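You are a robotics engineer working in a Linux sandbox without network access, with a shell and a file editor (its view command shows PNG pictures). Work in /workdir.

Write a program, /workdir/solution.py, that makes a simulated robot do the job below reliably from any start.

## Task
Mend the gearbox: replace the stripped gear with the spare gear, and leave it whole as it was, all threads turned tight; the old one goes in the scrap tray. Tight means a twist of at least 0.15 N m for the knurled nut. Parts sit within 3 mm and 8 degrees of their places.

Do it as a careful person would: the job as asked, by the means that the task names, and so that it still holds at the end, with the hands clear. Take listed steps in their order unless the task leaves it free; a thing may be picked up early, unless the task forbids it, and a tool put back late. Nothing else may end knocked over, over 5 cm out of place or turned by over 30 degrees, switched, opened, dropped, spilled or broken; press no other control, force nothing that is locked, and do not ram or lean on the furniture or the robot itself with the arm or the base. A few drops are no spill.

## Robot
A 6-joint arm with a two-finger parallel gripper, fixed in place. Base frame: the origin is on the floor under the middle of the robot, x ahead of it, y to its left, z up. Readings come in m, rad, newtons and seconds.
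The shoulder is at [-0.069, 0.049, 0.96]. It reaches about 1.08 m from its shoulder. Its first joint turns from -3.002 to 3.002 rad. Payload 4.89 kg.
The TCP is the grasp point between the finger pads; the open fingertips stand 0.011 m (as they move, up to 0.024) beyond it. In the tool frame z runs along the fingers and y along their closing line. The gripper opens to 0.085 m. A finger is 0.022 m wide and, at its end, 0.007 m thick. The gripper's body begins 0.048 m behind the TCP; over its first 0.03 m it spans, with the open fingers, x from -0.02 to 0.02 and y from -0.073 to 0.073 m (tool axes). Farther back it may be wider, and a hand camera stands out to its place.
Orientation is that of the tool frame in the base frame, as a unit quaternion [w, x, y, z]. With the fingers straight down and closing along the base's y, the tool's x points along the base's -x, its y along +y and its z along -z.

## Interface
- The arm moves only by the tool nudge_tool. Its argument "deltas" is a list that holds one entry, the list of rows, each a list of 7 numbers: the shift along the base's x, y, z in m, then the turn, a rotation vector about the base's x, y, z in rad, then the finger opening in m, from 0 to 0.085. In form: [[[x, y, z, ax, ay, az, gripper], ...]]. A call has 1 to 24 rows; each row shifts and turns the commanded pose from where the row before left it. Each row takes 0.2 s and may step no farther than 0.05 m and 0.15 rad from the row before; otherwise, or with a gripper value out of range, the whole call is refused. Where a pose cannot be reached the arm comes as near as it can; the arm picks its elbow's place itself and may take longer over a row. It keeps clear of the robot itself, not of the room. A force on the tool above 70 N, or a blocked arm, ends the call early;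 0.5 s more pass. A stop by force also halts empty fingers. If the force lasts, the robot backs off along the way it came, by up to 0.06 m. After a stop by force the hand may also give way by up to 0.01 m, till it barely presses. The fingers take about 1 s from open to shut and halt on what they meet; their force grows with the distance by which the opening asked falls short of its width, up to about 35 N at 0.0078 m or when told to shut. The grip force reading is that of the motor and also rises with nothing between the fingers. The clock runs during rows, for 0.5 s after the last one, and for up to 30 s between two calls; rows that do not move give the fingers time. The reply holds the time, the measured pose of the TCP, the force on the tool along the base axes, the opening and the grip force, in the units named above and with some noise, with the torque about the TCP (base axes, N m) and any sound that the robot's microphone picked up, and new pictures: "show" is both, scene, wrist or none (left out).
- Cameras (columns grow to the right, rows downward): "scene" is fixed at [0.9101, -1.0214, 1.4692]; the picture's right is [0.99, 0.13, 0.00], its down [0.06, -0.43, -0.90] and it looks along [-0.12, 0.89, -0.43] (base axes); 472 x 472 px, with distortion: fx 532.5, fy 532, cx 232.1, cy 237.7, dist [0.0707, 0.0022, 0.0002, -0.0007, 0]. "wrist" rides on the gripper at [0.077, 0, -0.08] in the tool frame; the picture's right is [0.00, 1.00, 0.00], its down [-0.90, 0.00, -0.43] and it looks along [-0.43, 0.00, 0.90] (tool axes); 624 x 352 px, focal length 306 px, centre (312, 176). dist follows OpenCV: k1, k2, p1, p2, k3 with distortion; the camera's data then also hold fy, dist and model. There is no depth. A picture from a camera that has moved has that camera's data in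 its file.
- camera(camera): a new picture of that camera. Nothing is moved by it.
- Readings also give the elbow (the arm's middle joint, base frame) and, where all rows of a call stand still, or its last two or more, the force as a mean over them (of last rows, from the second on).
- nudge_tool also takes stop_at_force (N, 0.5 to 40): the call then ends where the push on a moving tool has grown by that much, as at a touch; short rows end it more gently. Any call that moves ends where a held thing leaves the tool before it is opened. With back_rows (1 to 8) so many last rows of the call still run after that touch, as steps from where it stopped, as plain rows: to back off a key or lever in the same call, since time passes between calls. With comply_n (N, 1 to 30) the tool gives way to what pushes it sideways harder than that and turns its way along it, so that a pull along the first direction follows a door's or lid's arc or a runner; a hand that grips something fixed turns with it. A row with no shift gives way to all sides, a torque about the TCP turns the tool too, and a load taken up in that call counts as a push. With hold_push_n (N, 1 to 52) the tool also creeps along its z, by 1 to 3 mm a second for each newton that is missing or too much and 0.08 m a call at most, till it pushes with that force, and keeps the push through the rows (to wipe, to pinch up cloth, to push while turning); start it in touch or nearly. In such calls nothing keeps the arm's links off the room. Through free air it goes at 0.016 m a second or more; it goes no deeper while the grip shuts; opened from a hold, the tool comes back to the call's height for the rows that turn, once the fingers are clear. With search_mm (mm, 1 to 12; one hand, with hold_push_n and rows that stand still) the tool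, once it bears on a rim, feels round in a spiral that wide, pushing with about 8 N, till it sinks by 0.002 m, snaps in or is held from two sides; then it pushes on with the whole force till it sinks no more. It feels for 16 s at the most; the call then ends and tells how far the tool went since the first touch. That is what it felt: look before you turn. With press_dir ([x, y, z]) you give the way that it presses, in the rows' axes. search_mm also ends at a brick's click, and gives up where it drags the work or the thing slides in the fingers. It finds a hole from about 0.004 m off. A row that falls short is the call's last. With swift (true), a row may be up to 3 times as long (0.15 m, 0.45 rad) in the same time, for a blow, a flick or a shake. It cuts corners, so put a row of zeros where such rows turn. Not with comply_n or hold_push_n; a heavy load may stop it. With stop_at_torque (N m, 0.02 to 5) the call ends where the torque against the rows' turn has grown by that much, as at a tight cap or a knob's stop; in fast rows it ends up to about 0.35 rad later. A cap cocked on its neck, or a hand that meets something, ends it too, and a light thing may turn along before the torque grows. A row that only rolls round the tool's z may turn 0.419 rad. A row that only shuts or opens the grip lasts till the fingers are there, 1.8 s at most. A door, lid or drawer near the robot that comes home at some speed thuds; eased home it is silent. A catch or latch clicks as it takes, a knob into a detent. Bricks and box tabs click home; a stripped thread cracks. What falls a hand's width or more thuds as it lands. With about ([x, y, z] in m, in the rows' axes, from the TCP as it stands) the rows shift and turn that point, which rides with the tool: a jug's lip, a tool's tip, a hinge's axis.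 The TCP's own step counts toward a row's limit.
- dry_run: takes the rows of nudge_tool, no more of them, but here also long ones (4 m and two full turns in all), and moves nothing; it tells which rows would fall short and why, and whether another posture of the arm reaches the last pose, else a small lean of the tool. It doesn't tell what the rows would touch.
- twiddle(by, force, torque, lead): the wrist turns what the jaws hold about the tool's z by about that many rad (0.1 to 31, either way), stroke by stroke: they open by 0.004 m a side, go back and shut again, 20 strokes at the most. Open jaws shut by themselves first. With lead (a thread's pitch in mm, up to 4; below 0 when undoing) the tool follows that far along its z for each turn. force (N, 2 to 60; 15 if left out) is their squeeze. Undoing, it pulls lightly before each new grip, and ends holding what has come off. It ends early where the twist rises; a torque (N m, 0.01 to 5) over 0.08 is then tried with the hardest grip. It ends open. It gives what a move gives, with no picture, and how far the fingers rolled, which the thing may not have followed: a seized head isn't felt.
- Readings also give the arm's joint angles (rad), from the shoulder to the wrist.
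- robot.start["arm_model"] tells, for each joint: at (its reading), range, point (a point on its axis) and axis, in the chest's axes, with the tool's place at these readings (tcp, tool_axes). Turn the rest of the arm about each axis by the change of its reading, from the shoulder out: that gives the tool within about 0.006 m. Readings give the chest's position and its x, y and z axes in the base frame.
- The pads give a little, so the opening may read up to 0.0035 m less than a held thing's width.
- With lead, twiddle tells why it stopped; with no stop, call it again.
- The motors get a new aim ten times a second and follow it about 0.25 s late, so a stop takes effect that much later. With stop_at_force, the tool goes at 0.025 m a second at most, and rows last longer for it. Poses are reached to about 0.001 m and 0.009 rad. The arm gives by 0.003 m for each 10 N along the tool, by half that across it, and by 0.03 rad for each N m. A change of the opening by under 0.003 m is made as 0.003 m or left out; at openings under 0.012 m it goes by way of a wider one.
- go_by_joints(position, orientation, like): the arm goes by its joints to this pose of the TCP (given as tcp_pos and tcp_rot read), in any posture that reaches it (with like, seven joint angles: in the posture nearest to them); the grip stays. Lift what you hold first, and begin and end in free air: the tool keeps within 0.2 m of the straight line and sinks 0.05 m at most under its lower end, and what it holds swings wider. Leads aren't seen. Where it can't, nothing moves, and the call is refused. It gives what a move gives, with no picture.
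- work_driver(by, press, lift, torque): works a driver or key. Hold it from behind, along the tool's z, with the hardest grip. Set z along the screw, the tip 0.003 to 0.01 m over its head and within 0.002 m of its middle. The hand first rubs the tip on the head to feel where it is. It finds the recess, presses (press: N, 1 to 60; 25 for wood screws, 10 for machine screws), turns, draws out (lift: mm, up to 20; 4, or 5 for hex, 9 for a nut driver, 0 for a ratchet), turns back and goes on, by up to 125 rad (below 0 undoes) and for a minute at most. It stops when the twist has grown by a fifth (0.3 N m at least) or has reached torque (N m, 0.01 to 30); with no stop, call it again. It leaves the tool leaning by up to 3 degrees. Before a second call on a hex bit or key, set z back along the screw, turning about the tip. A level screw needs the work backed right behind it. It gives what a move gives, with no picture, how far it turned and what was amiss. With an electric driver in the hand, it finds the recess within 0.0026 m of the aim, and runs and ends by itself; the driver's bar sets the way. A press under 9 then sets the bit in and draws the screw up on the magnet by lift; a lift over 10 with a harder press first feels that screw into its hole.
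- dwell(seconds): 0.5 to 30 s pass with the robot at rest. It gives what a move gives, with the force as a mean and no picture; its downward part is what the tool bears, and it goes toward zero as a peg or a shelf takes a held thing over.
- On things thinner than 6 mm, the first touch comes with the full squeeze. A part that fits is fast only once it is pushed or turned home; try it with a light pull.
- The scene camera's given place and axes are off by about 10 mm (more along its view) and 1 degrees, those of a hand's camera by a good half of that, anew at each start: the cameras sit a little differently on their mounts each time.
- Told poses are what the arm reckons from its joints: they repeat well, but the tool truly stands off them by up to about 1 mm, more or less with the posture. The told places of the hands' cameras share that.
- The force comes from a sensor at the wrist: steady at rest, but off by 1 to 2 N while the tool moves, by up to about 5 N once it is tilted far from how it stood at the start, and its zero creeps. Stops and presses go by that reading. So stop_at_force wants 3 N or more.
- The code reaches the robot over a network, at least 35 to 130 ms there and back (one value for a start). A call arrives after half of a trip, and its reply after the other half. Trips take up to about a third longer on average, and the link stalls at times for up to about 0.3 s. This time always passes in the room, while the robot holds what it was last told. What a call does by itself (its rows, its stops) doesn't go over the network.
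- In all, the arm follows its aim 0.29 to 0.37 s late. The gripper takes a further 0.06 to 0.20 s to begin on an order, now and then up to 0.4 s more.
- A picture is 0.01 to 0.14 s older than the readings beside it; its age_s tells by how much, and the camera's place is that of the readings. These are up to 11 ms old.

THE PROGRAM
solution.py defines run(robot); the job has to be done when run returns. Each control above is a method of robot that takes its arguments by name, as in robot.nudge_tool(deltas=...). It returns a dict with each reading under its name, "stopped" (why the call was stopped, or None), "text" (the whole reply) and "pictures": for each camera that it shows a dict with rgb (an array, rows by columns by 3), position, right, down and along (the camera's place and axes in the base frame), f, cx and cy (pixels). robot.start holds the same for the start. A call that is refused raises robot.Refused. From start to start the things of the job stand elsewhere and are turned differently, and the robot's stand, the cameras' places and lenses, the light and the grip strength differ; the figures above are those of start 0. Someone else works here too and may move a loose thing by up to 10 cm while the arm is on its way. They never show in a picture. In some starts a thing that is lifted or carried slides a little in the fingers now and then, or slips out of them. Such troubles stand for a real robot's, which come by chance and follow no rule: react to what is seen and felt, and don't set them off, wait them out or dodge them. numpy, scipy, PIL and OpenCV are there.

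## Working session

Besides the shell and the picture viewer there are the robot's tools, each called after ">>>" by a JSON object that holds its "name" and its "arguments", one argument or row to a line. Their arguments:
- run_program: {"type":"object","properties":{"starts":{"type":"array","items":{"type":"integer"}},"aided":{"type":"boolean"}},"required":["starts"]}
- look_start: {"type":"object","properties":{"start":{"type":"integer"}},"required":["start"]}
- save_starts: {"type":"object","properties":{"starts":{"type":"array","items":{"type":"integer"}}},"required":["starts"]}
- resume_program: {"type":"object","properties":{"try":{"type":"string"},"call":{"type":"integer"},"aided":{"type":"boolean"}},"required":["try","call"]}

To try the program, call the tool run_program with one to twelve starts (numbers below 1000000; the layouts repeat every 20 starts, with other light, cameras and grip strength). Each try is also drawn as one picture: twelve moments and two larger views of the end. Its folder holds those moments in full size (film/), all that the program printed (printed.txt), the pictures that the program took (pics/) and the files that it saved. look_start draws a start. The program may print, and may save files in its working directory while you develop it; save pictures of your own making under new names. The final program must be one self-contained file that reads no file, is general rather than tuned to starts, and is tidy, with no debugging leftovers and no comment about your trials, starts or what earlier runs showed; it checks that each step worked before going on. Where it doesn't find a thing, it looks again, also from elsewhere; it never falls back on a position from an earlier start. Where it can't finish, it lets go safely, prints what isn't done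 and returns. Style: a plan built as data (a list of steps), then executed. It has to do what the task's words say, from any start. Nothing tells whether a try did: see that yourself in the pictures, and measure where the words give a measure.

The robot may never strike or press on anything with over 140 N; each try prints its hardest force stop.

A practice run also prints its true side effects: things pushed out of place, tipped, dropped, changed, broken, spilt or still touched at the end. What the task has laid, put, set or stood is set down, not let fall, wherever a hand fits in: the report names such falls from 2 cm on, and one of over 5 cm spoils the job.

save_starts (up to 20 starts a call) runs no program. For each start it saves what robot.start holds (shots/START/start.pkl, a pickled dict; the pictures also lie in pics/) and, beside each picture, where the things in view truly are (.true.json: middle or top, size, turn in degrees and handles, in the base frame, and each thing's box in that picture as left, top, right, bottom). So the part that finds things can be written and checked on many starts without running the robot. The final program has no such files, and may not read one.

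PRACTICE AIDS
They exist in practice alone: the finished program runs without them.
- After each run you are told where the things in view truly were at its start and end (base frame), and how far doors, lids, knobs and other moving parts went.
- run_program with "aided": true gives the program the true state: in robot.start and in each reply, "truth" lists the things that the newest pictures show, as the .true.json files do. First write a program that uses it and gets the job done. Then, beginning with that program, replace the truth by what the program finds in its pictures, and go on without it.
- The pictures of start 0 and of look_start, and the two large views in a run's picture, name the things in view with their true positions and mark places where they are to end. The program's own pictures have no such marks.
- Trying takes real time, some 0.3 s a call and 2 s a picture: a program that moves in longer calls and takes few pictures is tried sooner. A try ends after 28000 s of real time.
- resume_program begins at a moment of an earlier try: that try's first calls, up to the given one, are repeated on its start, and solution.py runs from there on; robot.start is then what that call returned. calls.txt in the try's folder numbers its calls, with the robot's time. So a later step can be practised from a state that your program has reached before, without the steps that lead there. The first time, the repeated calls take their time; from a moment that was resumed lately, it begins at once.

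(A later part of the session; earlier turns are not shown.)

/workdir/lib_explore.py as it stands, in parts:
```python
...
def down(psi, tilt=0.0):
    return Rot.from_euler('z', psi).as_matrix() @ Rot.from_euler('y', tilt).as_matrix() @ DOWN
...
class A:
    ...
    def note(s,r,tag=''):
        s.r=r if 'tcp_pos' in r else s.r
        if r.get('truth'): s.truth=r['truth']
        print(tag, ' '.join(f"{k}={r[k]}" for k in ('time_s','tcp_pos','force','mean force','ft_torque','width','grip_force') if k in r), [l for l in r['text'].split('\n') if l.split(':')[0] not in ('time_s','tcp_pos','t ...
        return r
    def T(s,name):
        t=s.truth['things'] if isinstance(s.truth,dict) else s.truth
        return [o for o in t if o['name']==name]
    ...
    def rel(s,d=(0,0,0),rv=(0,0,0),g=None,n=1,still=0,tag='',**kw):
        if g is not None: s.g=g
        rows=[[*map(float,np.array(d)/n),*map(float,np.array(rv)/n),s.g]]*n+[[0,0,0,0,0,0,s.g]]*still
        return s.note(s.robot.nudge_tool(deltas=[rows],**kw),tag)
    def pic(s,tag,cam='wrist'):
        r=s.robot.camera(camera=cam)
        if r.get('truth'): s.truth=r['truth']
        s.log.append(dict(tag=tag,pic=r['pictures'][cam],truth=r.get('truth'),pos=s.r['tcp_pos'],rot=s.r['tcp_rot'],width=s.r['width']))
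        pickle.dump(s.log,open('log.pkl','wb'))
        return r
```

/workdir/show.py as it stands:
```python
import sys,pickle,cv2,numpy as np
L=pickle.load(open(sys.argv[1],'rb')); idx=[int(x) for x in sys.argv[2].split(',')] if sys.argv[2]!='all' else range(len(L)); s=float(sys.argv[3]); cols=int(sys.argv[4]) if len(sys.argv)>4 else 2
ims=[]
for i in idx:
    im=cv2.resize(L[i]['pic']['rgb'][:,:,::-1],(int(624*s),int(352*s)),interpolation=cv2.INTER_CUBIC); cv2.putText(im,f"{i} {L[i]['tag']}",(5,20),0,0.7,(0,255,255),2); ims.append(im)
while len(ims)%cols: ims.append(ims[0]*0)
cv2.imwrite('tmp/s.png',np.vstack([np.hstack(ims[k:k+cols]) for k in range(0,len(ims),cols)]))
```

```bash
cd /workdir; d=$(ls -d runs/* | tail -1); cut -c1-300 $d/printed.txt | head -60; python3 show.py $d/log.pkl 0,1,2,3,8,9,10,11,12 1.0 3
```

```text
lift time_s=201.7 tcp_pos=[0.7046, 0.5017, 0.8866] force=[-0.7, 0.3, -1.1] ft_torque=[-0.04, -0.09, 0.01] width=0.0235 grip_force=34.1 ["joints allow a turn about the tool's z of: [5.76, -0.349]"]
 time_s=204.5 tcp_pos=[0.7051, 0.5018, 0.8868] force=[-0.4, 0.1, -1.1] ft_torque=[-0.02, -0.05, 0.01] width=0.0235 grip_force=34.9 ["joints allow a turn about the tool's z of: [4.363, -1.745]"]
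 time_s=207.3 tcp_pos=[0.705, 0.5017, 0.8865] force=[-0.2, 0.7, -1.3] ft_torque=[-0.1, -0.03, 0.01] width=0.0235 grip_force=35.2 ["joints allow a turn about the tool's z of: [2.967, -3.142]"]
 time_s=208.5 tcp_pos=[0.6365, 0.471, 0.88] force=[0.4, 0.1, -1.6] ft_torque=[0.0, 0.07, 0.01] width=0.0235 grip_force=35.0 ["joints allow a turn about the tool's z of: [2.967, -3.142]"]
 time_s=209.8 tcp_pos=[0.6373, 0.4708, 0.79] force=[-0.4, 0.3, -0.4] ft_torque=[-0.03, -0.05, 0.02] width=0.0235 grip_force=34.4 ["joints allow a turn about the tool's z of: [2.967, -3.142]"]
down time_s=211.4 tcp_pos=[0.6378, 0.4713, 0.7774] force=[-0.6, 1.5, 0.3] ft_torque=[-0.17, -0.12, 0.01] width=0.0235 grip_force=34.7 ["joints allow a turn about the tool's z of: [2.967, -3.142]", "stopped in row 1: the force on the tool changed by as much as was asked; the commanded pose now lies o
 time_s=212.8 tcp_pos=[0.6377, 0.4712, 0.7774] force=[-0.9, 1.3, 0.0] mean force=[-0.91, 1.17, -0.15] ft_torque=[-0.18, -0.13, 0.02] width=0.0405 grip_force=0.0 ["joints allow a turn about the tool's z of: [2.967, -3.142]"]
 time_s=214.2 tcp_pos=[0.6368, 0.4713, 0.8803] force=[-0.7, 0.1, -0.8] ft_torque=[-0.02, -0.09, -0.01] width=0.0405 grip_force=0.0 ["joints allow a turn about the tool's z of: [2.967, -3.142]"]
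 time_s=215.8 tcp_pos=[0.7585, 0.3809, 0.8805] force=[-0.1, 0.1, -1.1] ft_torque=[-0.02, -0.01, 0.02] width=0.0405 grip_force=0.1 ["joints allow a turn about the tool's z of: [3.142, -2.967]"]
 time_s=218.0 tcp_pos=[0.759, 0.3818, 0.8443] force=[-0.4, -0.1, -0.2] ft_torque=[0.01, -0.04, 0.03] width=0.0405 grip_force=0.0 ["joints allow a turn about the tool's z of: [3.142, -2.967]"]
tw time_s=286.3 tcp_pos=[0.7596, 0.3814, 0.8462] force=[-0.5, -0.1, -0.2] mean force=[-0.56, -0.12, -0.32] ft_torque=[0.02, -0.07, 0.02] width=0.0351 grip_force=0.0 ['fingers rolled: -15.184', 'strokes: 6']
[{'name': 'knurled nut', 'centre': [0.638, 0.471, 0.757], 'size': [0.024, 0.024, 0.015], 'yaw': -67.0, 'tilt': 0, 'foot_top_z': [0.75, 0.765]}, {'name': 'knurled nut', 'centre': [0.759, 0.382, 0.828], 'size': [0.024, 0.024, 0.015], 'yaw': 84.0, 'tilt': 0, 'foot_top_z': [0.821, 0.836]}]
tw time_s=350.9 tcp_pos=[0.7591, 0.3813, 0.8475] force=[-0.6, -0.3, -0.7] mean force=[-0.59, 0.06, -0.61] ft_torque=[0.04, -0.1, -0.01] width=0.0351 grip_force=0.1 ['fingers rolled: -12.566', 'strokes: 5']
[{'name': 'knurled nut', 'centre': [0.638, 0.471, 0.757], 'size': [0.024, 0.024, 0.015], 'yaw': -67.0, 'tilt': 0, 'foot_top_z': [0.75, 0.765]}, {'name': 'knurled nut', 'centre': [0.759, 0.382, 0.83], 'size': [0.024, 0.024, 0.015], 'yaw': 83.0, 'tilt': 0, 'foot_top_z': [0.822, 0.837]}]
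tw time_s=411.4 tcp_pos=[0.7599, 0.3813, 0.8544] force=[0.0, 0.2, -1.0] ft_torque=[-0.02, -0.01, 0.01] width=0.0235 grip_force=34.5 ['fingers rolled: -12.566', 'strokes: 5', 'stopped: it has come off its thread and is still held']
[{'name': 'knurled nut', 'centre': [0.638, 0.471, 0.757], 'size': [0.024, 0.024, 0.015], 'yaw': -67.0, 'tilt': 0, 'foot_top_z': [0.75, 0.765]}, {'name': 'knurled nut', 'centre': [0.759, 0.381, 0.836], 'size': [0.024, 0.024, 0.015], 'yaw': 83.0, 'tilt': 1, 'foot_top_z': [0.829, 0.844]}]
lift time_s=412.7 tcp_pos=[0.7598, 0.3813, 0.8846] force=[-1.1, 0.5, -1.1] ft_torque=[-0.08, -0.15, 0.01] width=0.0235 grip_force=34.9 ["joints allow a turn about the tool's z of: [5.76, -0.349]"]
 time_s=415.4 tcp_pos=[0.76, 0.3813, 0.8844] force=[-0.3, 0.2, -1.1] ft_torque=[-0.04, -0.05, 0.02] width=0.0235 grip_force=35.1 ["joints allow a turn about the tool's z of: [4.538, -1.571]"]
 time_s=418.1 tcp_pos=[0.7601, 0.3813, 0.884] force=[-0.4, 0.3, -0.3] ft_torque=[-0.04, -0.07, 0.02] width=0.0235 grip_force=35.1 ["joints allow a turn about the tool's z of: [3.142, -2.967]"]
 time_s=419.3 tcp_pos=[0.8356, 0.4171, 0.8805] force=[-0.8, 0.6, -1.2] ft_torque=[-0.11, -0.12, 0.02] width=0.0235 grip_force=35.8 ["joints allow a turn about the tool's z of: [3.142, -2.967]"]
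 time_s=420.7 tcp_pos=[0.8362, 0.4173, 0.7894] force=[-0.4, 0.8, -0.6] ft_torque=[-0.11, -0.08, 0.02] width=0.0235 grip_force=35.2 ["joints allow a turn about the tool's z of: [3.142, -2.967]"]
down time_s=422.3 tcp_pos=[0.8367, 0.4173, 0.7754] force=[-0.3, 0.2, 0.8] ft_torque=[-0.03, -0.1, 0.03] width=0.0235 grip_force=35.1 ["joints allow a turn about the tool's z of: [3.142, -2.967]", "stopped in row 1: the force on the tool changed by as much as was asked; the commanded pose now lies on
 time_s=423.8 tcp_pos=[0.8367, 0.4173, 0.7755] force=[-0.6, 0.4, 0.1] mean force=[-0.37, 0.3, -0.01] ft_torque=[-0.06, -0.09, 0.03] width=0.04 grip_force=0.0 ["joints allow a turn about the tool's z of: [3.142, -2.967]"]
 time_s=425.1 tcp_pos=[0.8355, 0.4174, 0.8797] force=[-0.3, -0.5, -1.1] ft_torque=[0.07, -0.06, 0.01] width=0.04 grip_force=0.0 ["joints allow a turn about the tool's z of: [3.142, -2.967]"]
 time_s=426.7 tcp_pos=[0.7318, 0.4416, 0.8702] force=[-0.5, 1.1, -0.5] ft_torque=[-0.14, -0.1, 0.02] width=0.04 grip_force=0.0 ["joints allow a turn about the tool's z of: [2.967, -2.967]"]
 time_s=430.0 tcp_pos=[0.7326, 0.4418, 0.8706] force=[-0.6, 0.3, -0.5] ft_torque=[-0.05, -0.1, 0.02] width=0.04 grip_force=0.1 ["joints allow a turn about the tool's z of: [1.396, -4.538]"]
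 time_s=432.3 tcp_pos=[0.7314, 0.4419, 0.8338] force=[-0.7, 0.2, -0.2] ft_torque=[-0.02, -0.12, 0.03] width=0.04 grip_force=0.1 ["joints allow a turn about the tool's z of: [1.396, -4.538]"]
grip time_s=434.3 tcp_pos=[0.7314, 0.4419, 0.8338] force=[-0.3, 0.2, -0.1] mean force=[-0.35, 0.29, -0.08] ft_torque=[0.01, -0.1, 0.03] width=0.0259 grip_force=34.8 ["joints allow a turn about the tool's z of: [1.396, -4.538]"]
lift time_s=436.4 tcp_pos=[0.7314, 0.4419, 0.8633] force=[-0.1, 0.0, -1.7] ft_torque=[0.0, -0.02, 0.0] width=0.0259 grip_force=34.7 ["joints allow a turn about the tool's z of: [1.396, -4.538]"]
[{'name': 'gearbox', 'centre': [0.732, 0.442, 0.789], 'size': [0.17, 0.096, 0.078], 'yaw': -66.0, 'tilt': 0, 'foot_top_z': [0.75, 0.828]}, {'name': 'metal gear', 'centre': [0.743, 0.417, 0.798], 'size': [0.039, 0.039, 0.021], 'yaw': -66.0, 'tilt': 0, 'foot_top_z': [0.788, 0.809]}, {'name': 'spare ge
```

View /workdir/tmp/s.png

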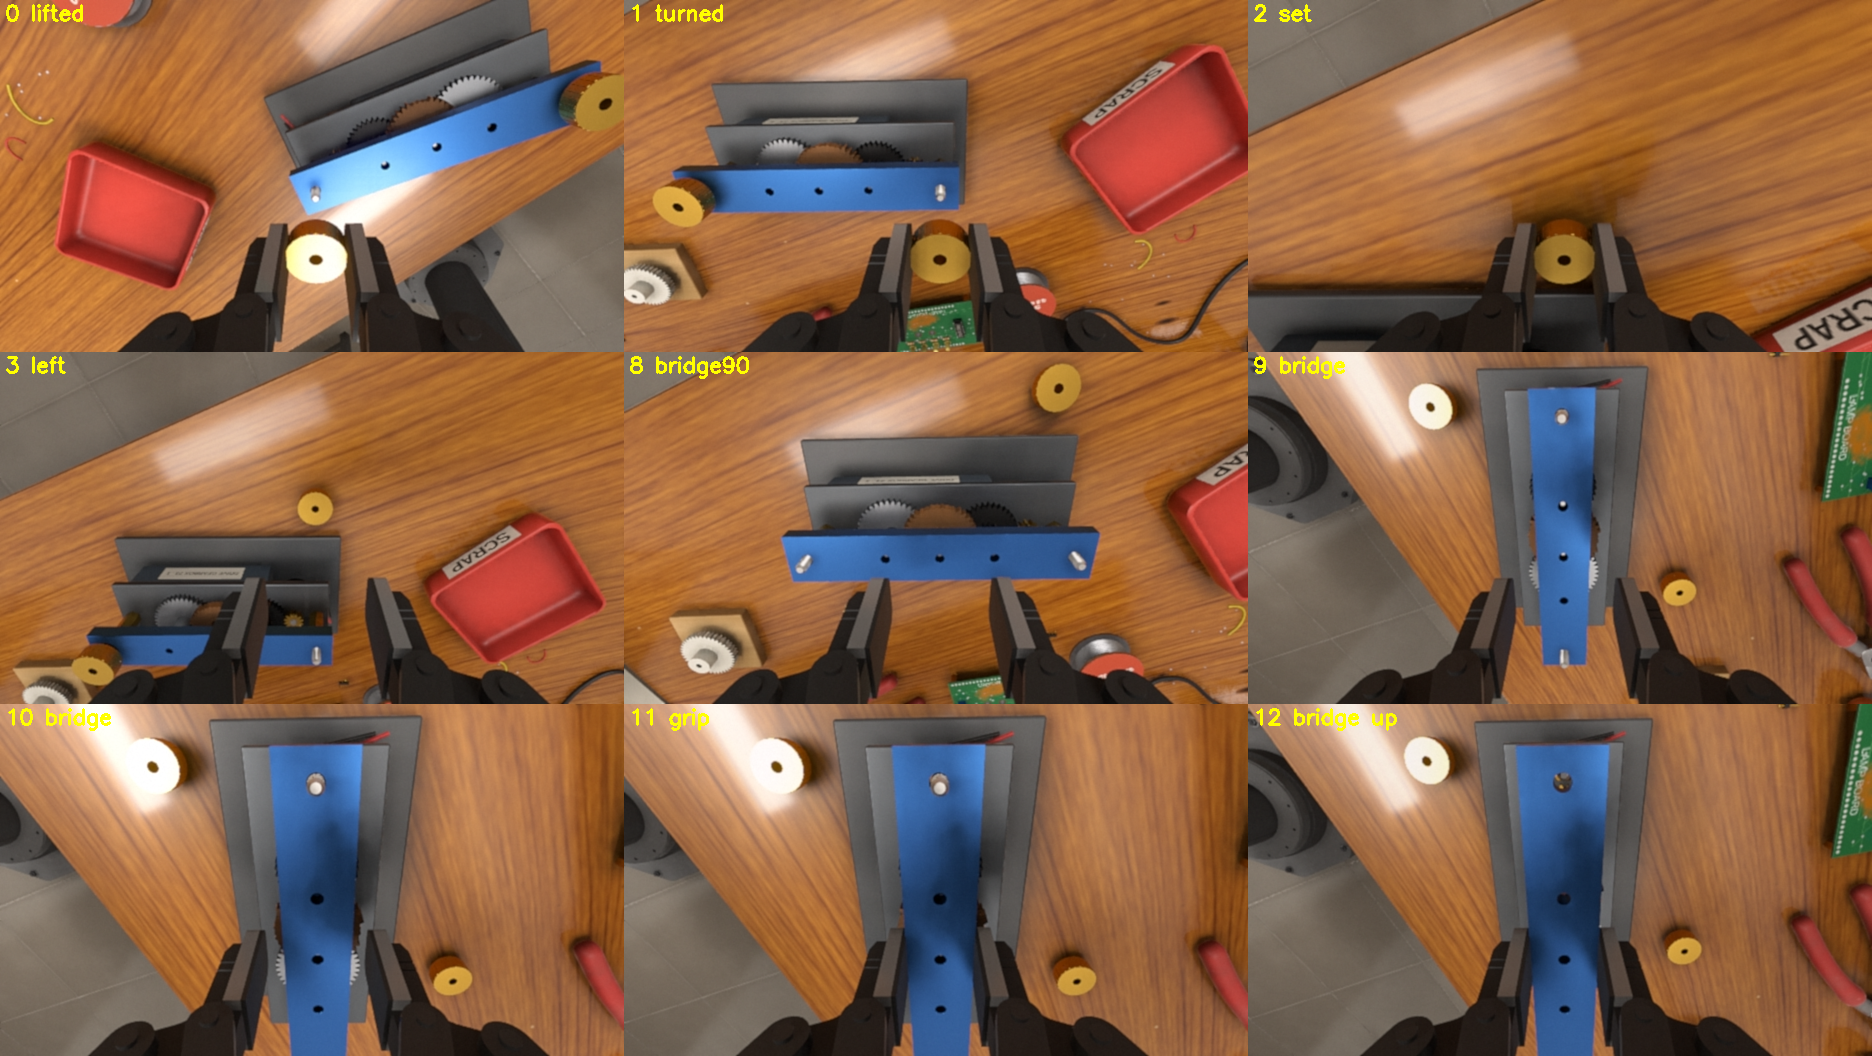

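```bash
cd /workdir; python3 - <<'EOF'
s=open('/workdir/lib_explore.py').read()
s=s.replace("""if l.split(':')[0] not in (""","""if not l.startswith('joints allow') and l.split(':')[0] not in (""")
s=s.replace("""    def go(""","""    def P(s,*names):
        for nm in names:
            for o in s.T(nm): print('   ',nm,o['centre'],o.get('yaw'),'tilt',o.get('tilt'),o.get('foot_top_z'))
    def go(""")
open('/workdir/lib_explore.py','w').write(s)
EOF
cat lib_explore.py > solution.py; cat >> solution.py <<'EOF'
def run(robot):
    a=A(robot); a.g=0; a.r=robot.dwell(seconds=0.5)
    c=np.array([0.732,0.442,0.789]); psi=math.radians(-66)
    u=np.array([math.cos(psi),math.sin(psi),0]); n=np.array([-u[1],u[0],0])
    R=down(psi); R9=down(psi+math.pi/2)
    q=c-u*0.04+n*0.075
    a.go([q[0],q[1],0.865],R); a.go([q[0],q[1],0.785],R)
    a.go([q[0],q[1],0.76],R,stop_at_force=4,tag='down'); a.pic('set')
    a.rel(g=0.036); a.go([q[0],q[1],0.87],R); a.pic('left'); a.P('gearbox bridge')
    a.go([c[0],c[1],0.86],R); a.pic('gears')
    p=c+u*0.07
    a.go([p[0],p[1],0.845],R,g=0.085); a.pic('gears top')
    a.go([c[0],c[1],0.85],R9); a.pic('gears 90')
    a.go(c-n*0.03+[0,0,0.05],down(psi+math.pi/2,-0.6)); a.pic('side')
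    a.go([c[0],c[1],0.86],R,g=0.03)
    a.go([c[0],c[1],0.826],R,stop_at_force=5,tag='on hub'); a.pic('hub')
    a.rel(g=0,still=2,tag='grip');a.pic('grip')
    a.rel((0,0,0.03),n=6,stop_at_force=15,tag='lift'); a.pic('gear up'); a.P('stripped gear','metal gear','black gear')
    t=np.array([0.642,0.642,0.86])
    a.go(t,R); a.go([t[0],t[1],0.805],R); a.go([t[0],t[1],0.77],R,stop_at_force=4,tag='tray'); a.pic('tray')
    a.rel(g=0.03); a.go(t,R); a.pic('tray left'); a.P('stripped gear')
    a.go([p[0],p[1],0.86],R,g=0.085)
    a.go([p[0],p[1],0.84],R); a.pic('empty top')
    a.go([c[0],c[1],0.85],R9); a.pic('empty 90')
    a.go(c-n*0.03+[0,0,0.05],down(psi+math.pi/2,-0.6)); a.pic('side')
    a.go([c[0],c[1],0.87],R9,g=0.03)
    s=np.array([0.918,0.318,0.87]); Rs=down(0.36)
    a.go(s,Rs); a.go([s[0],s[1],0.82],Rs); a.go([s[0],s[1],0.798],Rs,stop_at_force=5,tag='on spare'); a.pic('spare')
    a.rel(g=0,still=2,tag='grip')
    a.rel((0,0,0.03),n=6,stop_at_force=15,tag='lift'); a.pic('spare up'); a.P('spare gear','spares block')
    a.rel((-0.02,0,0.04),n=2); a.go([c[0],c[1],0.87],R9); a.pic('spare over'); a.P('spare gear')
EOF
```

```text
(no output)
```

>>> {"name": "resume_program", "arguments": {
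  "try": "runs/005_start0",
  "call": 39,
  "aided": true
}}

```text
start 0: the program ran to its end; ended at 482 s after 48 calls; force stops 0; side effects: gb new is still touched; picture: runs/006_start0/film.png
truly, at the start (base frame, m): gearbox middle [0.732, 0.442, 0.789], turned -66.0 degrees; metal gear middle [0.743, 0.417, 0.798], turned -66.0 degrees; spare gear middle [0.918, 0.318, 0.771], turned -64.0 degrees; gearbox bridge middle [0.732, 0.442, 0.815], turned -66.0 degrees; knurled nut middle [0.705, 0.502, 0.826], turned -66.0 degrees; knurled nut middle [0.759, 0.382, 0.826], turned -66.0 degrees; stripped gear middle [0.732, 0.442, 0.799], turned -66.0 degrees; scrap top [0.642, 0.642, 0.754], turned -24.0 degrees
truly, at the end (base frame, m): gearbox middle [0.732, 0.442, 0.789], turned -66.0 degrees; black gear middle [0.721, 0.466, 0.798], turned -66.0 degrees; metal gear middle [0.743, 0.417, 0.798], turned -66.0 degrees; spare gear middle [0.732, 0.442, 0.843], turned -61.0 degrees; gearbox bridge middle [0.705, 0.502, 0.817], turned -66.0 degrees; knurled nut middle [0.638, 0.471, 0.757], turned -67.0 degrees; knurled nut middle [0.837, 0.418, 0.757], turned -66.0 degrees; stripped gear middle [0.732, 0.442, 0.799], turned -66.0 degrees; scrap top [0.636, 0.639, 0.754], turned -24.0 degrees; pin header offcut middle [0.804, 0.577, 0.751], turned -65.0 degrees; lamp circuit board middle [0.88, 0.569, 0.761], turned -54.0 degrees; solder reel middle [0.806, 0.629, 0.761], turned -45.0 degrees; scrap tray middle [0.636, 0.639, 0.762], turned -24.0 degrees; spares block middle [0.917, 0.318, 0.761], turned -64.0 degrees; pliers middle [0.984, 0.442, 0.758], turned -28.0 degrees; yellow wire offcut middle [0.724, 0.707, 0.751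]
truly, parts that move: brass wool slides from 0 (shut) to 12 (open) mm: -0 at the start, -0 to -0 on the way, -0 at the end
2] width=0.0 grip_force=28.0 []
tray time_s=457.6 tcp_pos=[0.6417, 0.6416, 0.7775] force=[0.1, 0.6, 1.4] ft_torque=[-0.04, -0.07, 0.04] width=0.0 grip_force=24.9 ["stopped in row 1: the force on the tool changed by as much as was asked; the commanded pose now lies on the row's line, as far along as the tool got"]
 time_s=459.0 tcp_pos=[0.6416, 0.6415, 0.7774] force=[-1.0, 0.4, -0.1] mean force=[-0.72, 0.47, 0.16] ft_torque=[-0.06, -0.16, 0.03] width=0.03 grip_force=0.0 []
 time_s=460.2 tcp_pos=[0.6423, 0.6424, 0.8597] force=[-0.8, 0.0, -0.7] ft_torque=[0.0, -0.11, 0.0] width=0.03 grip_force=0.0 []
    stripped gear [0.732, 0.442, 0.799] -66.0 tilt 0 [0.788, 0.81]
 time_s=462.4 tcp_pos=[0.7608, 0.3773, 0.8596] force=[-0.7, 1.0, -0.5] ft_torque=[-0.15, -0.09, 0.01] width=0.0848 grip_force=0.0 []
 time_s=463.4 tcp_pos=[0.7604, 0.3788, 0.8408] force=[-0.7, 0.1, -0.1] ft_torque=[0.0, -0.11, 0.02] width=0.0848 grip_force=0.0 []
 time_s=466.6 tcp_pos=[0.7311, 0.4423, 0.8503] force=[-0.7, 0.0, 0.1] ft_torque=[0.01, -0.11, 0.02] width=0.0848 grip_force=0.0 []
 time_s=468.4 tcp_pos=[0.7048, 0.4299, 0.839] force=[1.8, 0.8, -3.1] ft_torque=[0.01, 0.01, 0.06] width=0.0848 grip_force=0.2 []
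 time_s=470.4 tcp_pos=[0.7323, 0.4417, 0.8697] force=[-0.1, 0.4, -0.1] ft_torque=[-0.06, -0.03, 0.01] width=0.0305 grip_force=0.2 []
 time_s=472.2 tcp_pos=[0.9167, 0.3172, 0.8702] force=[-1.1, 0.2, -0.4] ft_torque=[-0.04, -0.15, 0.01] width=0.0305 grip_force=0.1 []
 time_s=473.4 tcp_pos=[0.9187, 0.3186, 0.8198] force=[-0.6, 0.0, -0.2] ft_torque=[0.01, -0.1, 0.02] width=0.0305 grip_force=0.0 []
on spare time_s=475.0 tcp_pos=[0.9177, 0.3182, 0.7983] force=[-0.7, 1.2, -0.4] ft_torque=[-0.17, -0.1, 0.03] width=0.0305 grip_force=0.2 []
grip time_s=476.9 tcp_pos=[0.9177, 0.3183, 0.7981] force=[-0.5, 1.3, -0.3] mean force=[-0.44, 1.22, -0.37] ft_torque=[-0.19, -0.09, 0.03] width=0.0159 grip_force=34.7 []
lift time_s=478.9 tcp_pos=[0.9182, 0.3184, 0.8275] force=[-0.4, 0.0, -0.8] ft_torque=[0.0, -0.06, 0.01] width=0.0159 grip_force=34.7 []
    spare gear [0.918, 0.319, 0.801] -63.0 tilt 0 [0.789, 0.812]
    spares block [0.917, 0.318, 0.761] -64.0 tilt 0 [0.75, 0.772]
 time_s=480.1 tcp_pos=[0.8975, 0.3185, 0.8677] force=[-0.4, 0.2, -0.4] ft_torque=[-0.02, -0.05, 0.0] width=0.0159 grip_force=34.1 []
 time_s=481.8 tcp_pos=[0.7324, 0.4416, 0.8706] force=[-0.3, 0.0, 0.1] ft_torque=[0.01, -0.05, 0.01] width=0.0159 grip_force=34.9 []
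    spare gear [0.732, 0.442, 0.843] -61.0 tilt 1 [0.832, 0.855]
```

```bash
cd /workdir; d=$(ls -d runs/* | tail -1); cut -c1-250 $d/printed.txt | grep -v '^ time'; tail -3 $d/calls.txt;  python3 show.py $d/log.pkl 3,5,11,13 1.5 2; cp tmp/s.png tmp/s1.png;  python3 show.py $d/log.pkl 1,4,7,8,9,10,14,15,16 1.0 3
```

```text
down time_s=432.1 tcp_pos=[0.7845, 0.5089, 0.7734] force=[-0.3, 0.5, 0.8] ft_torque=[-0.04, -0.07, 0.01] width=0.0 grip_force=26.5 ["stopped in row 1: the force on the tool changed by as much as was asked; the commanded pose now lies on the row's lin
    gearbox bridge [0.732, 0.442, 0.815] -66.0 tilt 0 [0.811, 0.819]
on hub time_s=448.8 tcp_pos=[0.7322, 0.4422, 0.8266] force=[-0.6, 0.2, 0.0] ft_torque=[-0.03, -0.09, 0.03] width=0.03 grip_force=0.1 []
grip time_s=450.6 tcp_pos=[0.7322, 0.4422, 0.8266] force=[-0.8, -0.2, 0.3] mean force=[-0.67, 0.1, 0.12] ft_torque=[0.1, -0.06, 0.04] width=0.0257 grip_force=34.7 []
lift time_s=452.6 tcp_pos=[0.732, 0.4424, 0.8566] force=[-0.5, 0.6, -1.4] ft_torque=[-0.1, -0.09, 0.01] width=0.0257 grip_force=34.7 []
    stripped gear [0.732, 0.442, 0.799] -66.0 tilt 0 [0.788, 0.81]
    metal gear [0.743, 0.417, 0.798] -66.0 tilt 0 [0.788, 0.809]
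tray time_s=457.6 tcp_pos=[0.6417, 0.6416, 0.7775] force=[0.1, 0.6, 1.4] ft_torque=[-0.04, -0.07, 0.04] width=0.0 grip_force=24.9 ["stopped in row 1: the force on the tool changed by as much as was asked; the commanded pose now lies on the row's line
    stripped gear [0.732, 0.442, 0.799] -66.0 tilt 0 [0.788, 0.81]
on spare time_s=475.0 tcp_pos=[0.9177, 0.3182, 0.7983] force=[-0.7, 1.2, -0.4] ft_torque=[-0.17, -0.1, 0.03] width=0.0305 grip_force=0.2 []
grip time_s=476.9 tcp_pos=[0.9177, 0.3183, 0.7981] force=[-0.5, 1.3, -0.3] mean force=[-0.44, 1.22, -0.37] ft_torque=[-0.19, -0.09, 0.03] width=0.0159 grip_force=34.7 []
lift time_s=478.9 tcp_pos=[0.9182, 0.3184, 0.8275] force=[-0.4, 0.0, -0.8] ft_torque=[0.0, -0.06, 0.01] width=0.0159 grip_force=34.7 []
    spare gear [0.918, 0.319, 0.801] -63.0 tilt 0 [0.789, 0.812]
    spares block [0.917, 0.318, 0.761] -64.0 tilt 0 [0.75, 0.772]
    spare gear [0.732, 0.442, 0.843] -61.0 tilt 1 [0.832, 0.855]
85 480.1 s nudge_tool
86 481.8 s nudge_tool
87 481.9 s camera
```

View /workdir/tmp/s1.png

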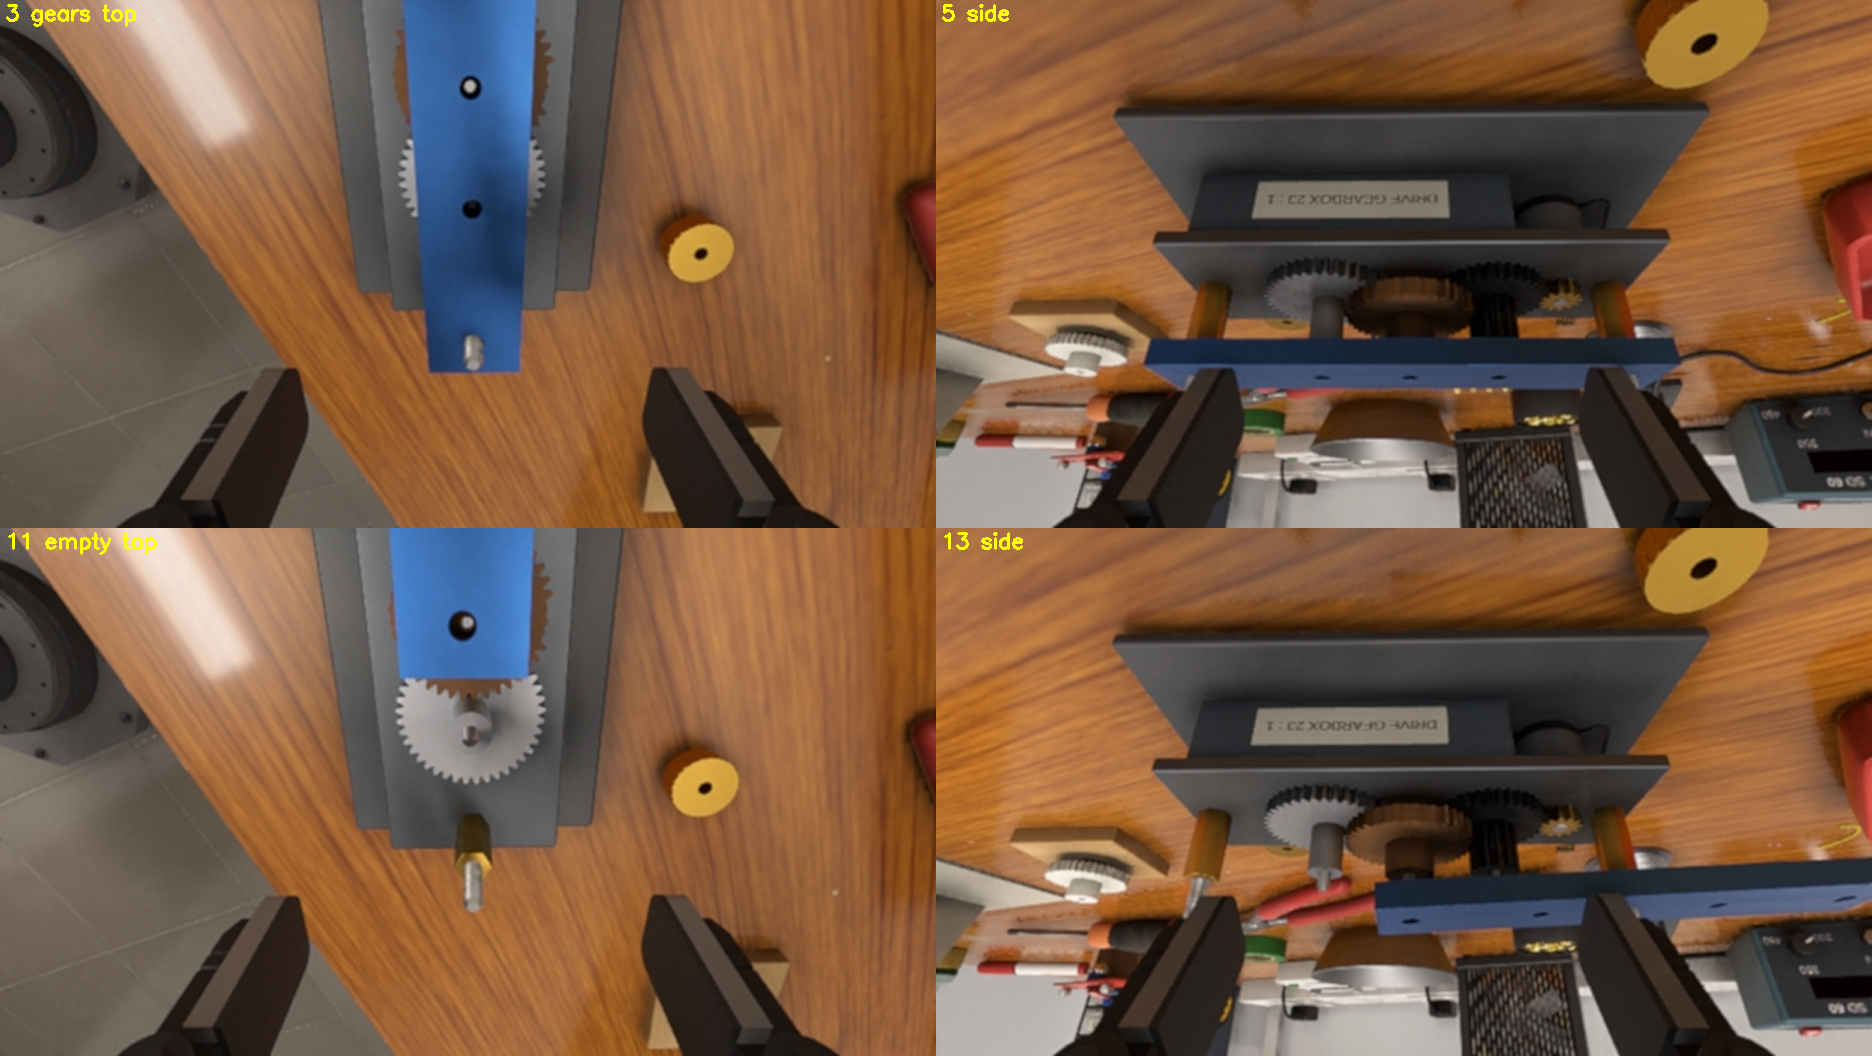

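View /workdir/tmp/s.png

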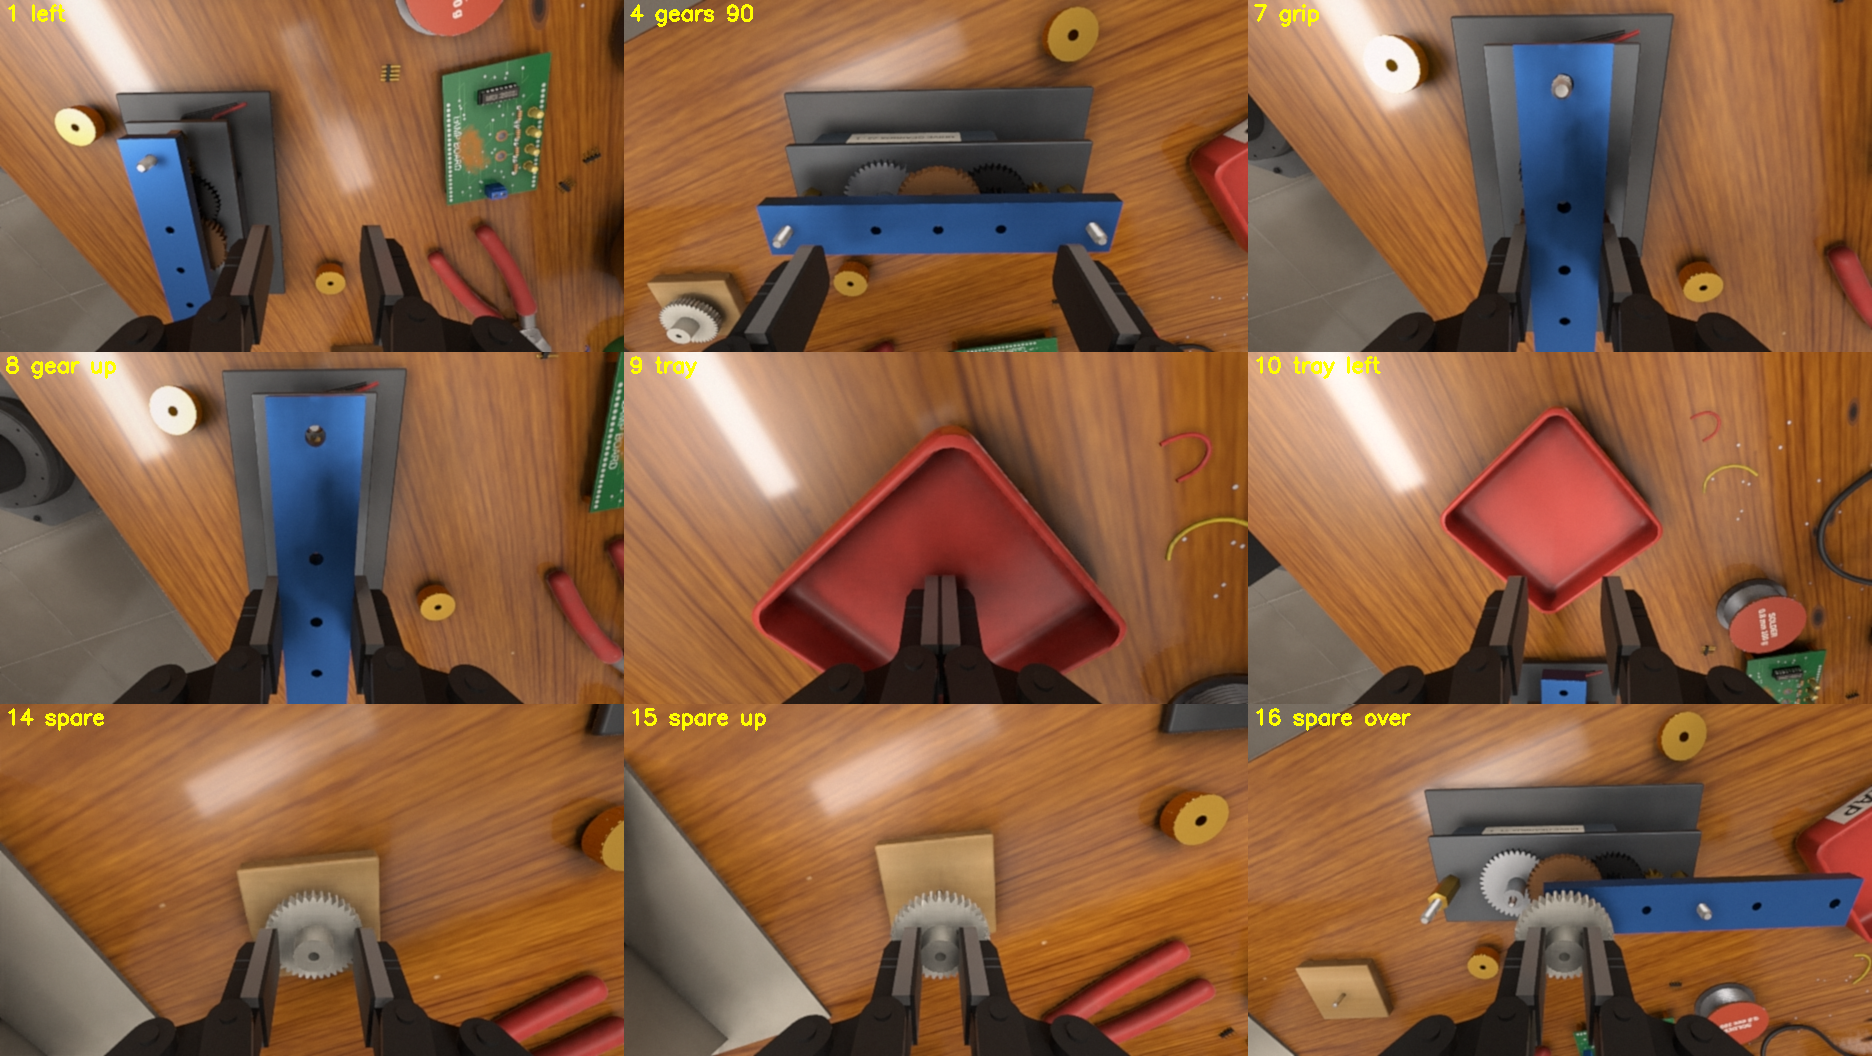

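```bash
cd /workdir; d=runs/006_start0; grep -n -A4 '^lift time_s=452' $d/printed.txt | cut -c1-400; tail -12 runs/005_start0/calls.txt | tr '\n' ';'; ls $d/film
```

```text
14:lift time_s=452.6 tcp_pos=[0.732, 0.4424, 0.8566] force=[-0.5, 0.6, -1.4] ft_torque=[-0.1, -0.09, 0.01] width=0.0257 grip_force=34.7 []
15-    stripped gear [0.732, 0.442, 0.799] -66.0 tilt 0 [0.788, 0.81]
16-    metal gear [0.743, 0.417, 0.798] -66.0 tilt 0 [0.788, 0.809]
17- time_s=454.3 tcp_pos=[0.6532, 0.6169, 0.8592] force=[-0.6, 0.2, -0.3] ft_torque=[-0.01, -0.1, 0.02] width=0.0 grip_force=28.2 ['stopped in row 5: the held thing left the tool; the commanded pose is now the measured one']
18- time_s=455.5 tcp_pos=[0.6424, 0.6423, 0.8046] force=[0.1, 0.9, -0.5] ft_torque=[-0.12, -0.01, 0.02] width=0.0 grip_force=28.0 []
38 425.1 s nudge_tool;39 425.2 s camera;40 426.7 s nudge_tool;41 426.8 s camera;42 430.0 s nudge_tool;43 430.1 s camera;44 432.3 s nudge_tool;45 432.4 s camera;46 434.3 s nudge_tool;47 434.4 s camera;48 436.4 s nudge_tool;49 436.4 s camera;00_140s.png
01_200s.png
02_211s.png
03_211s.png
04_286s.png
05_351s.png
06_411s.png
07_434s.png
08_458s.png
09_458s.png
10_482s.png
11_482s.png
```

View /workdir/runs/006_start0/film.png

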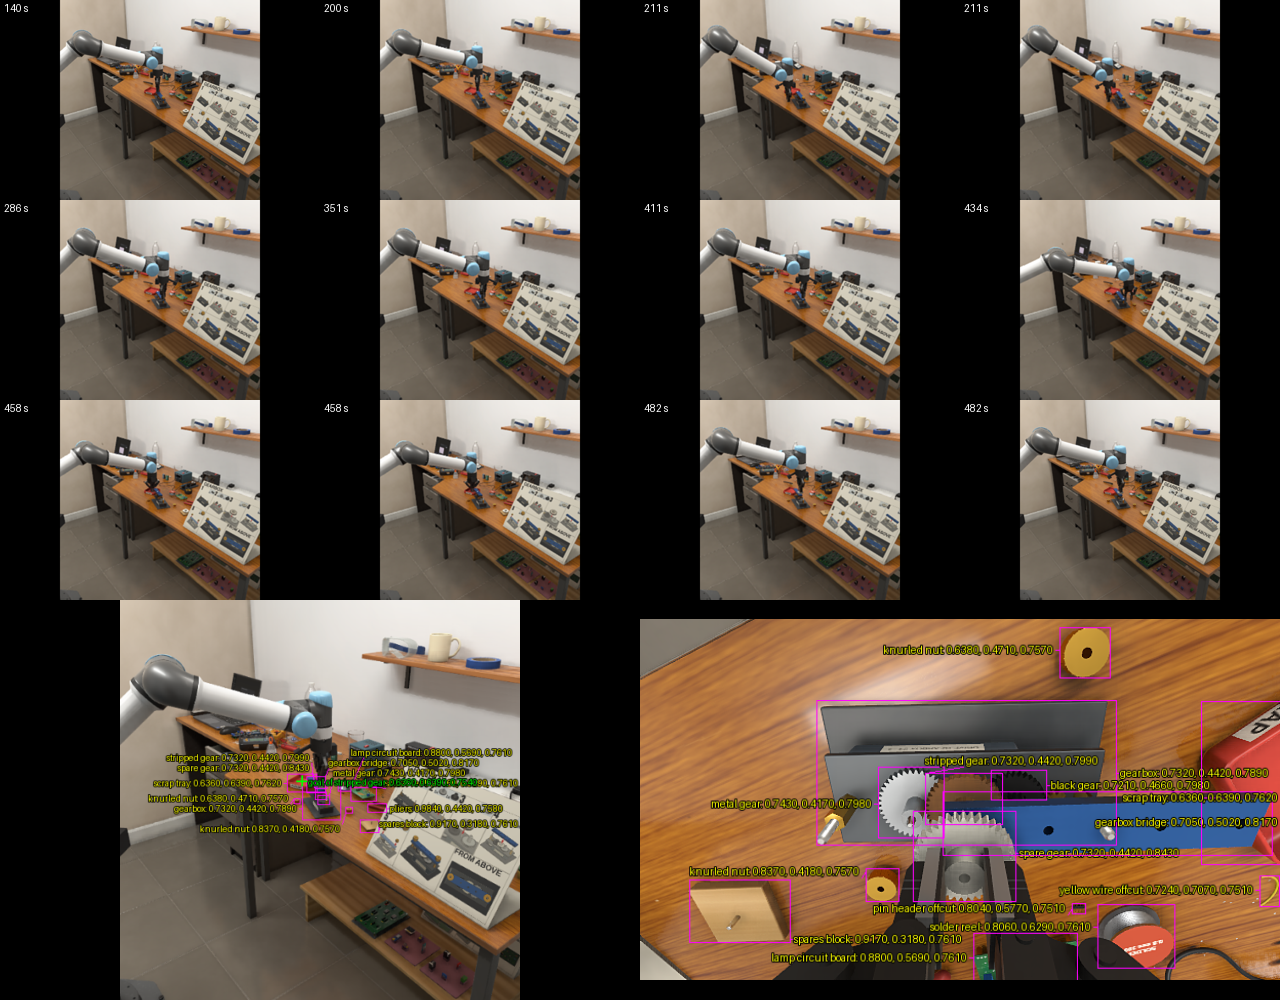

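```bash
cd /workdir; cat > lib_explore.py <<'EOF'
import numpy as np, pickle, math
from scipy.spatial.transform import Rotation as Rot
DOWN = np.diag([-1.0, 1.0, -1.0])
def down(psi, tilt=0.0):
    return Rot.from_euler('z', psi).as_matrix() @ Rot.from_euler('y', tilt).as_matrix() @ DOWN
def rot_of(r):
    w,x,y,z = r['tcp_rot']; return Rot.from_quat([x,y,z,w]).as_matrix()
STD=('time_s','tcp_pos','tcp_rot','force','mean force','ft_torque','width','grip_force','joint angles','elbow','chest position','chest axes')
class A:
    def __init__(s, robot):
        s.robot=robot; s.r=robot.start if 'tcp_pos' in robot.start else robot.dwell(seconds=0.5)
        s.g=min(0.085,s.r['width']); s.log=[]; s.truth=robot.start.get('truth'); s.sync()
    def sync(s): s.p=np.array(s.r['tcp_pos']); s.R=rot_of(s.r)
    def note(s,r,tag=''):
        s.r=r
        if r.get('truth'): s.truth=r['truth']
        e=(np.array(r['tcp_pos'])-s.p)*1000; er=Rot.from_matrix(rot_of(r)@s.R.T).as_rotvec()*1000
        print(f"{tag} t={r['time_s']} p={r['tcp_pos']} e={np.round(e,1).tolist()} er={np.round(er).astype(int).tolist()} q7={r['joint angles'][6]} F={r.get('mean force',r['force'])} T={r['ft_torque']} w={r['width']} gf={r['grip_force']}", *[l[:150] for l in r['text'].split('\n') if not l.startswith('joints allow') and l.split(':')[0] not in STD])
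        return r
    def T(s,name): return [o for o in s.truth if o['name']==name]
    def P(s,*names):
        for nm in names:
            for o in s.T(nm): print('   ',nm,o['centre'],o.get('yaw'),'tilt',o.get('tilt'),o.get('foot_top_z'))
    def rows(s,rows,tag='',**kw):
        while rows:
            part=[[float(v) for v in r] for r in rows[:24]]; rows=rows[24:]
            p0,R0=s.p,s.R
            r=s.robot.nudge_tool(deltas=[part],**kw)
            for w in part: s.p=s.p+w[:3]; s.R=Rot.from_rotvec(w[3:6]).as_matrix()@s.R
            s.g=part[-1][6]
            if r['stopped'] or 'hold_push_n' in kw or 'comply_n' in kw:
                s.note(r,tag); s.sync(); break
            s.note(r,tag)
        return r
    def go(s,p=None,R=None,g=None,step=0.045,tag='',still=0,**kw):
        p=s.p if p is None else np.array(p,float); R=s.R if R is None else R
        if g is not None: s.g=g
        rv=Rot.from_matrix(R@s.R.T).as_rotvec()
        n=int(max(1,math.ceil(np.linalg.norm(p-s.p)/step),math.ceil(np.linalg.norm(rv)/0.145)))
        return s.rows([[*((p-s.p)/n),*(rv/n),s.g]]*n+[[0,0,0,0,0,0,s.g]]*still,tag,**kw)
    def rel(s,d=(0,0,0),rv=(0,0,0),g=None,n=1,still=0,tag='',**kw):
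        if g is not None: s.g=g
        return s.rows([[*(np.array(d)/n),*(np.array(rv)/n),s.g]]*n+[[0,0,0,0,0,0,s.g]]*still,tag,**kw)
    def roll(s,ang,per=0.415,**kw):
        return s.rel(rv=s.R[:,2]*ang,n=max(1,math.ceil(abs(ang)/per)),**kw)
    def pic(s,tag,cam='wrist'):
        r=s.robot.camera(camera=cam)
        if r.get('truth'): s.truth=r['truth']
        s.log.append(dict(tag=tag,pic=r['pictures'][cam],truth=r.get('truth'),pos=s.r['tcp_pos'],rot=s.r['tcp_rot'],width=s.r['width']))
        pickle.dump(s.log,open('log.pkl','wb'))
        return r
EOF
cat lib_explore.py > solution.py; cat >> solution.py <<'EOF'
def run(robot):
    a=A(robot)
    gb=a.T('gearbox')[0]; c=np.array(gb['centre']); psi=math.radians(gb['yaw'])
    nuts=[np.array(o['centre']) for o in a.T('knurled nut')]
    R=down(psi+math.pi/2); p=nuts[0]
    a.go([c[0],c[1],1.0],R,g=0.036)
    a.go([p[0],p[1],0.88],R)
    a.note(robot.dwell(seconds=0.5),'dwell');a.note(robot.dwell(seconds=0.5),'dwell')
    for d in [(0.0003,0,0),(0.0003,0,0),(0.001,0,0),(-0.0003,0,0),(-0.0013,0,0),(0,0.0005,0),(0,-0.0005,0)]:
        a.rel(d,tag=f'small {d}')
    a.roll(2.85-a.r['joint angles'][6],tag='wind')
    a.go([p[0],p[1],0.8445],stop_at_force=6)
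    a.rel(g=0,tag='grip')
    for i in range(5): a.roll(-0.02,tag='crack')
    for k in range(9):
        a.roll(-2.85-a.r['joint angles'][6],tag='undo')
        a.rel((0,0,0.0028),tag='pull',still=2); a.pic('pull'); a.P('knurled nut')
        if a.r['mean force'][2]>-2.5: break
        a.rows([[0,0,-0.002,0,0,0,0],[0,0,0,0,0,0,0.033]],tag='open')
        a.roll(2.85-a.r['joint angles'][6],tag='wind')
        a.rel(g=0,tag='grip')
    a.rel((0,0,0.01),tag='lift',stop_at_force=8); a.pic('lift'); a.P('knurled nut','gearbox')
EOF
```

```text
(no output)
```

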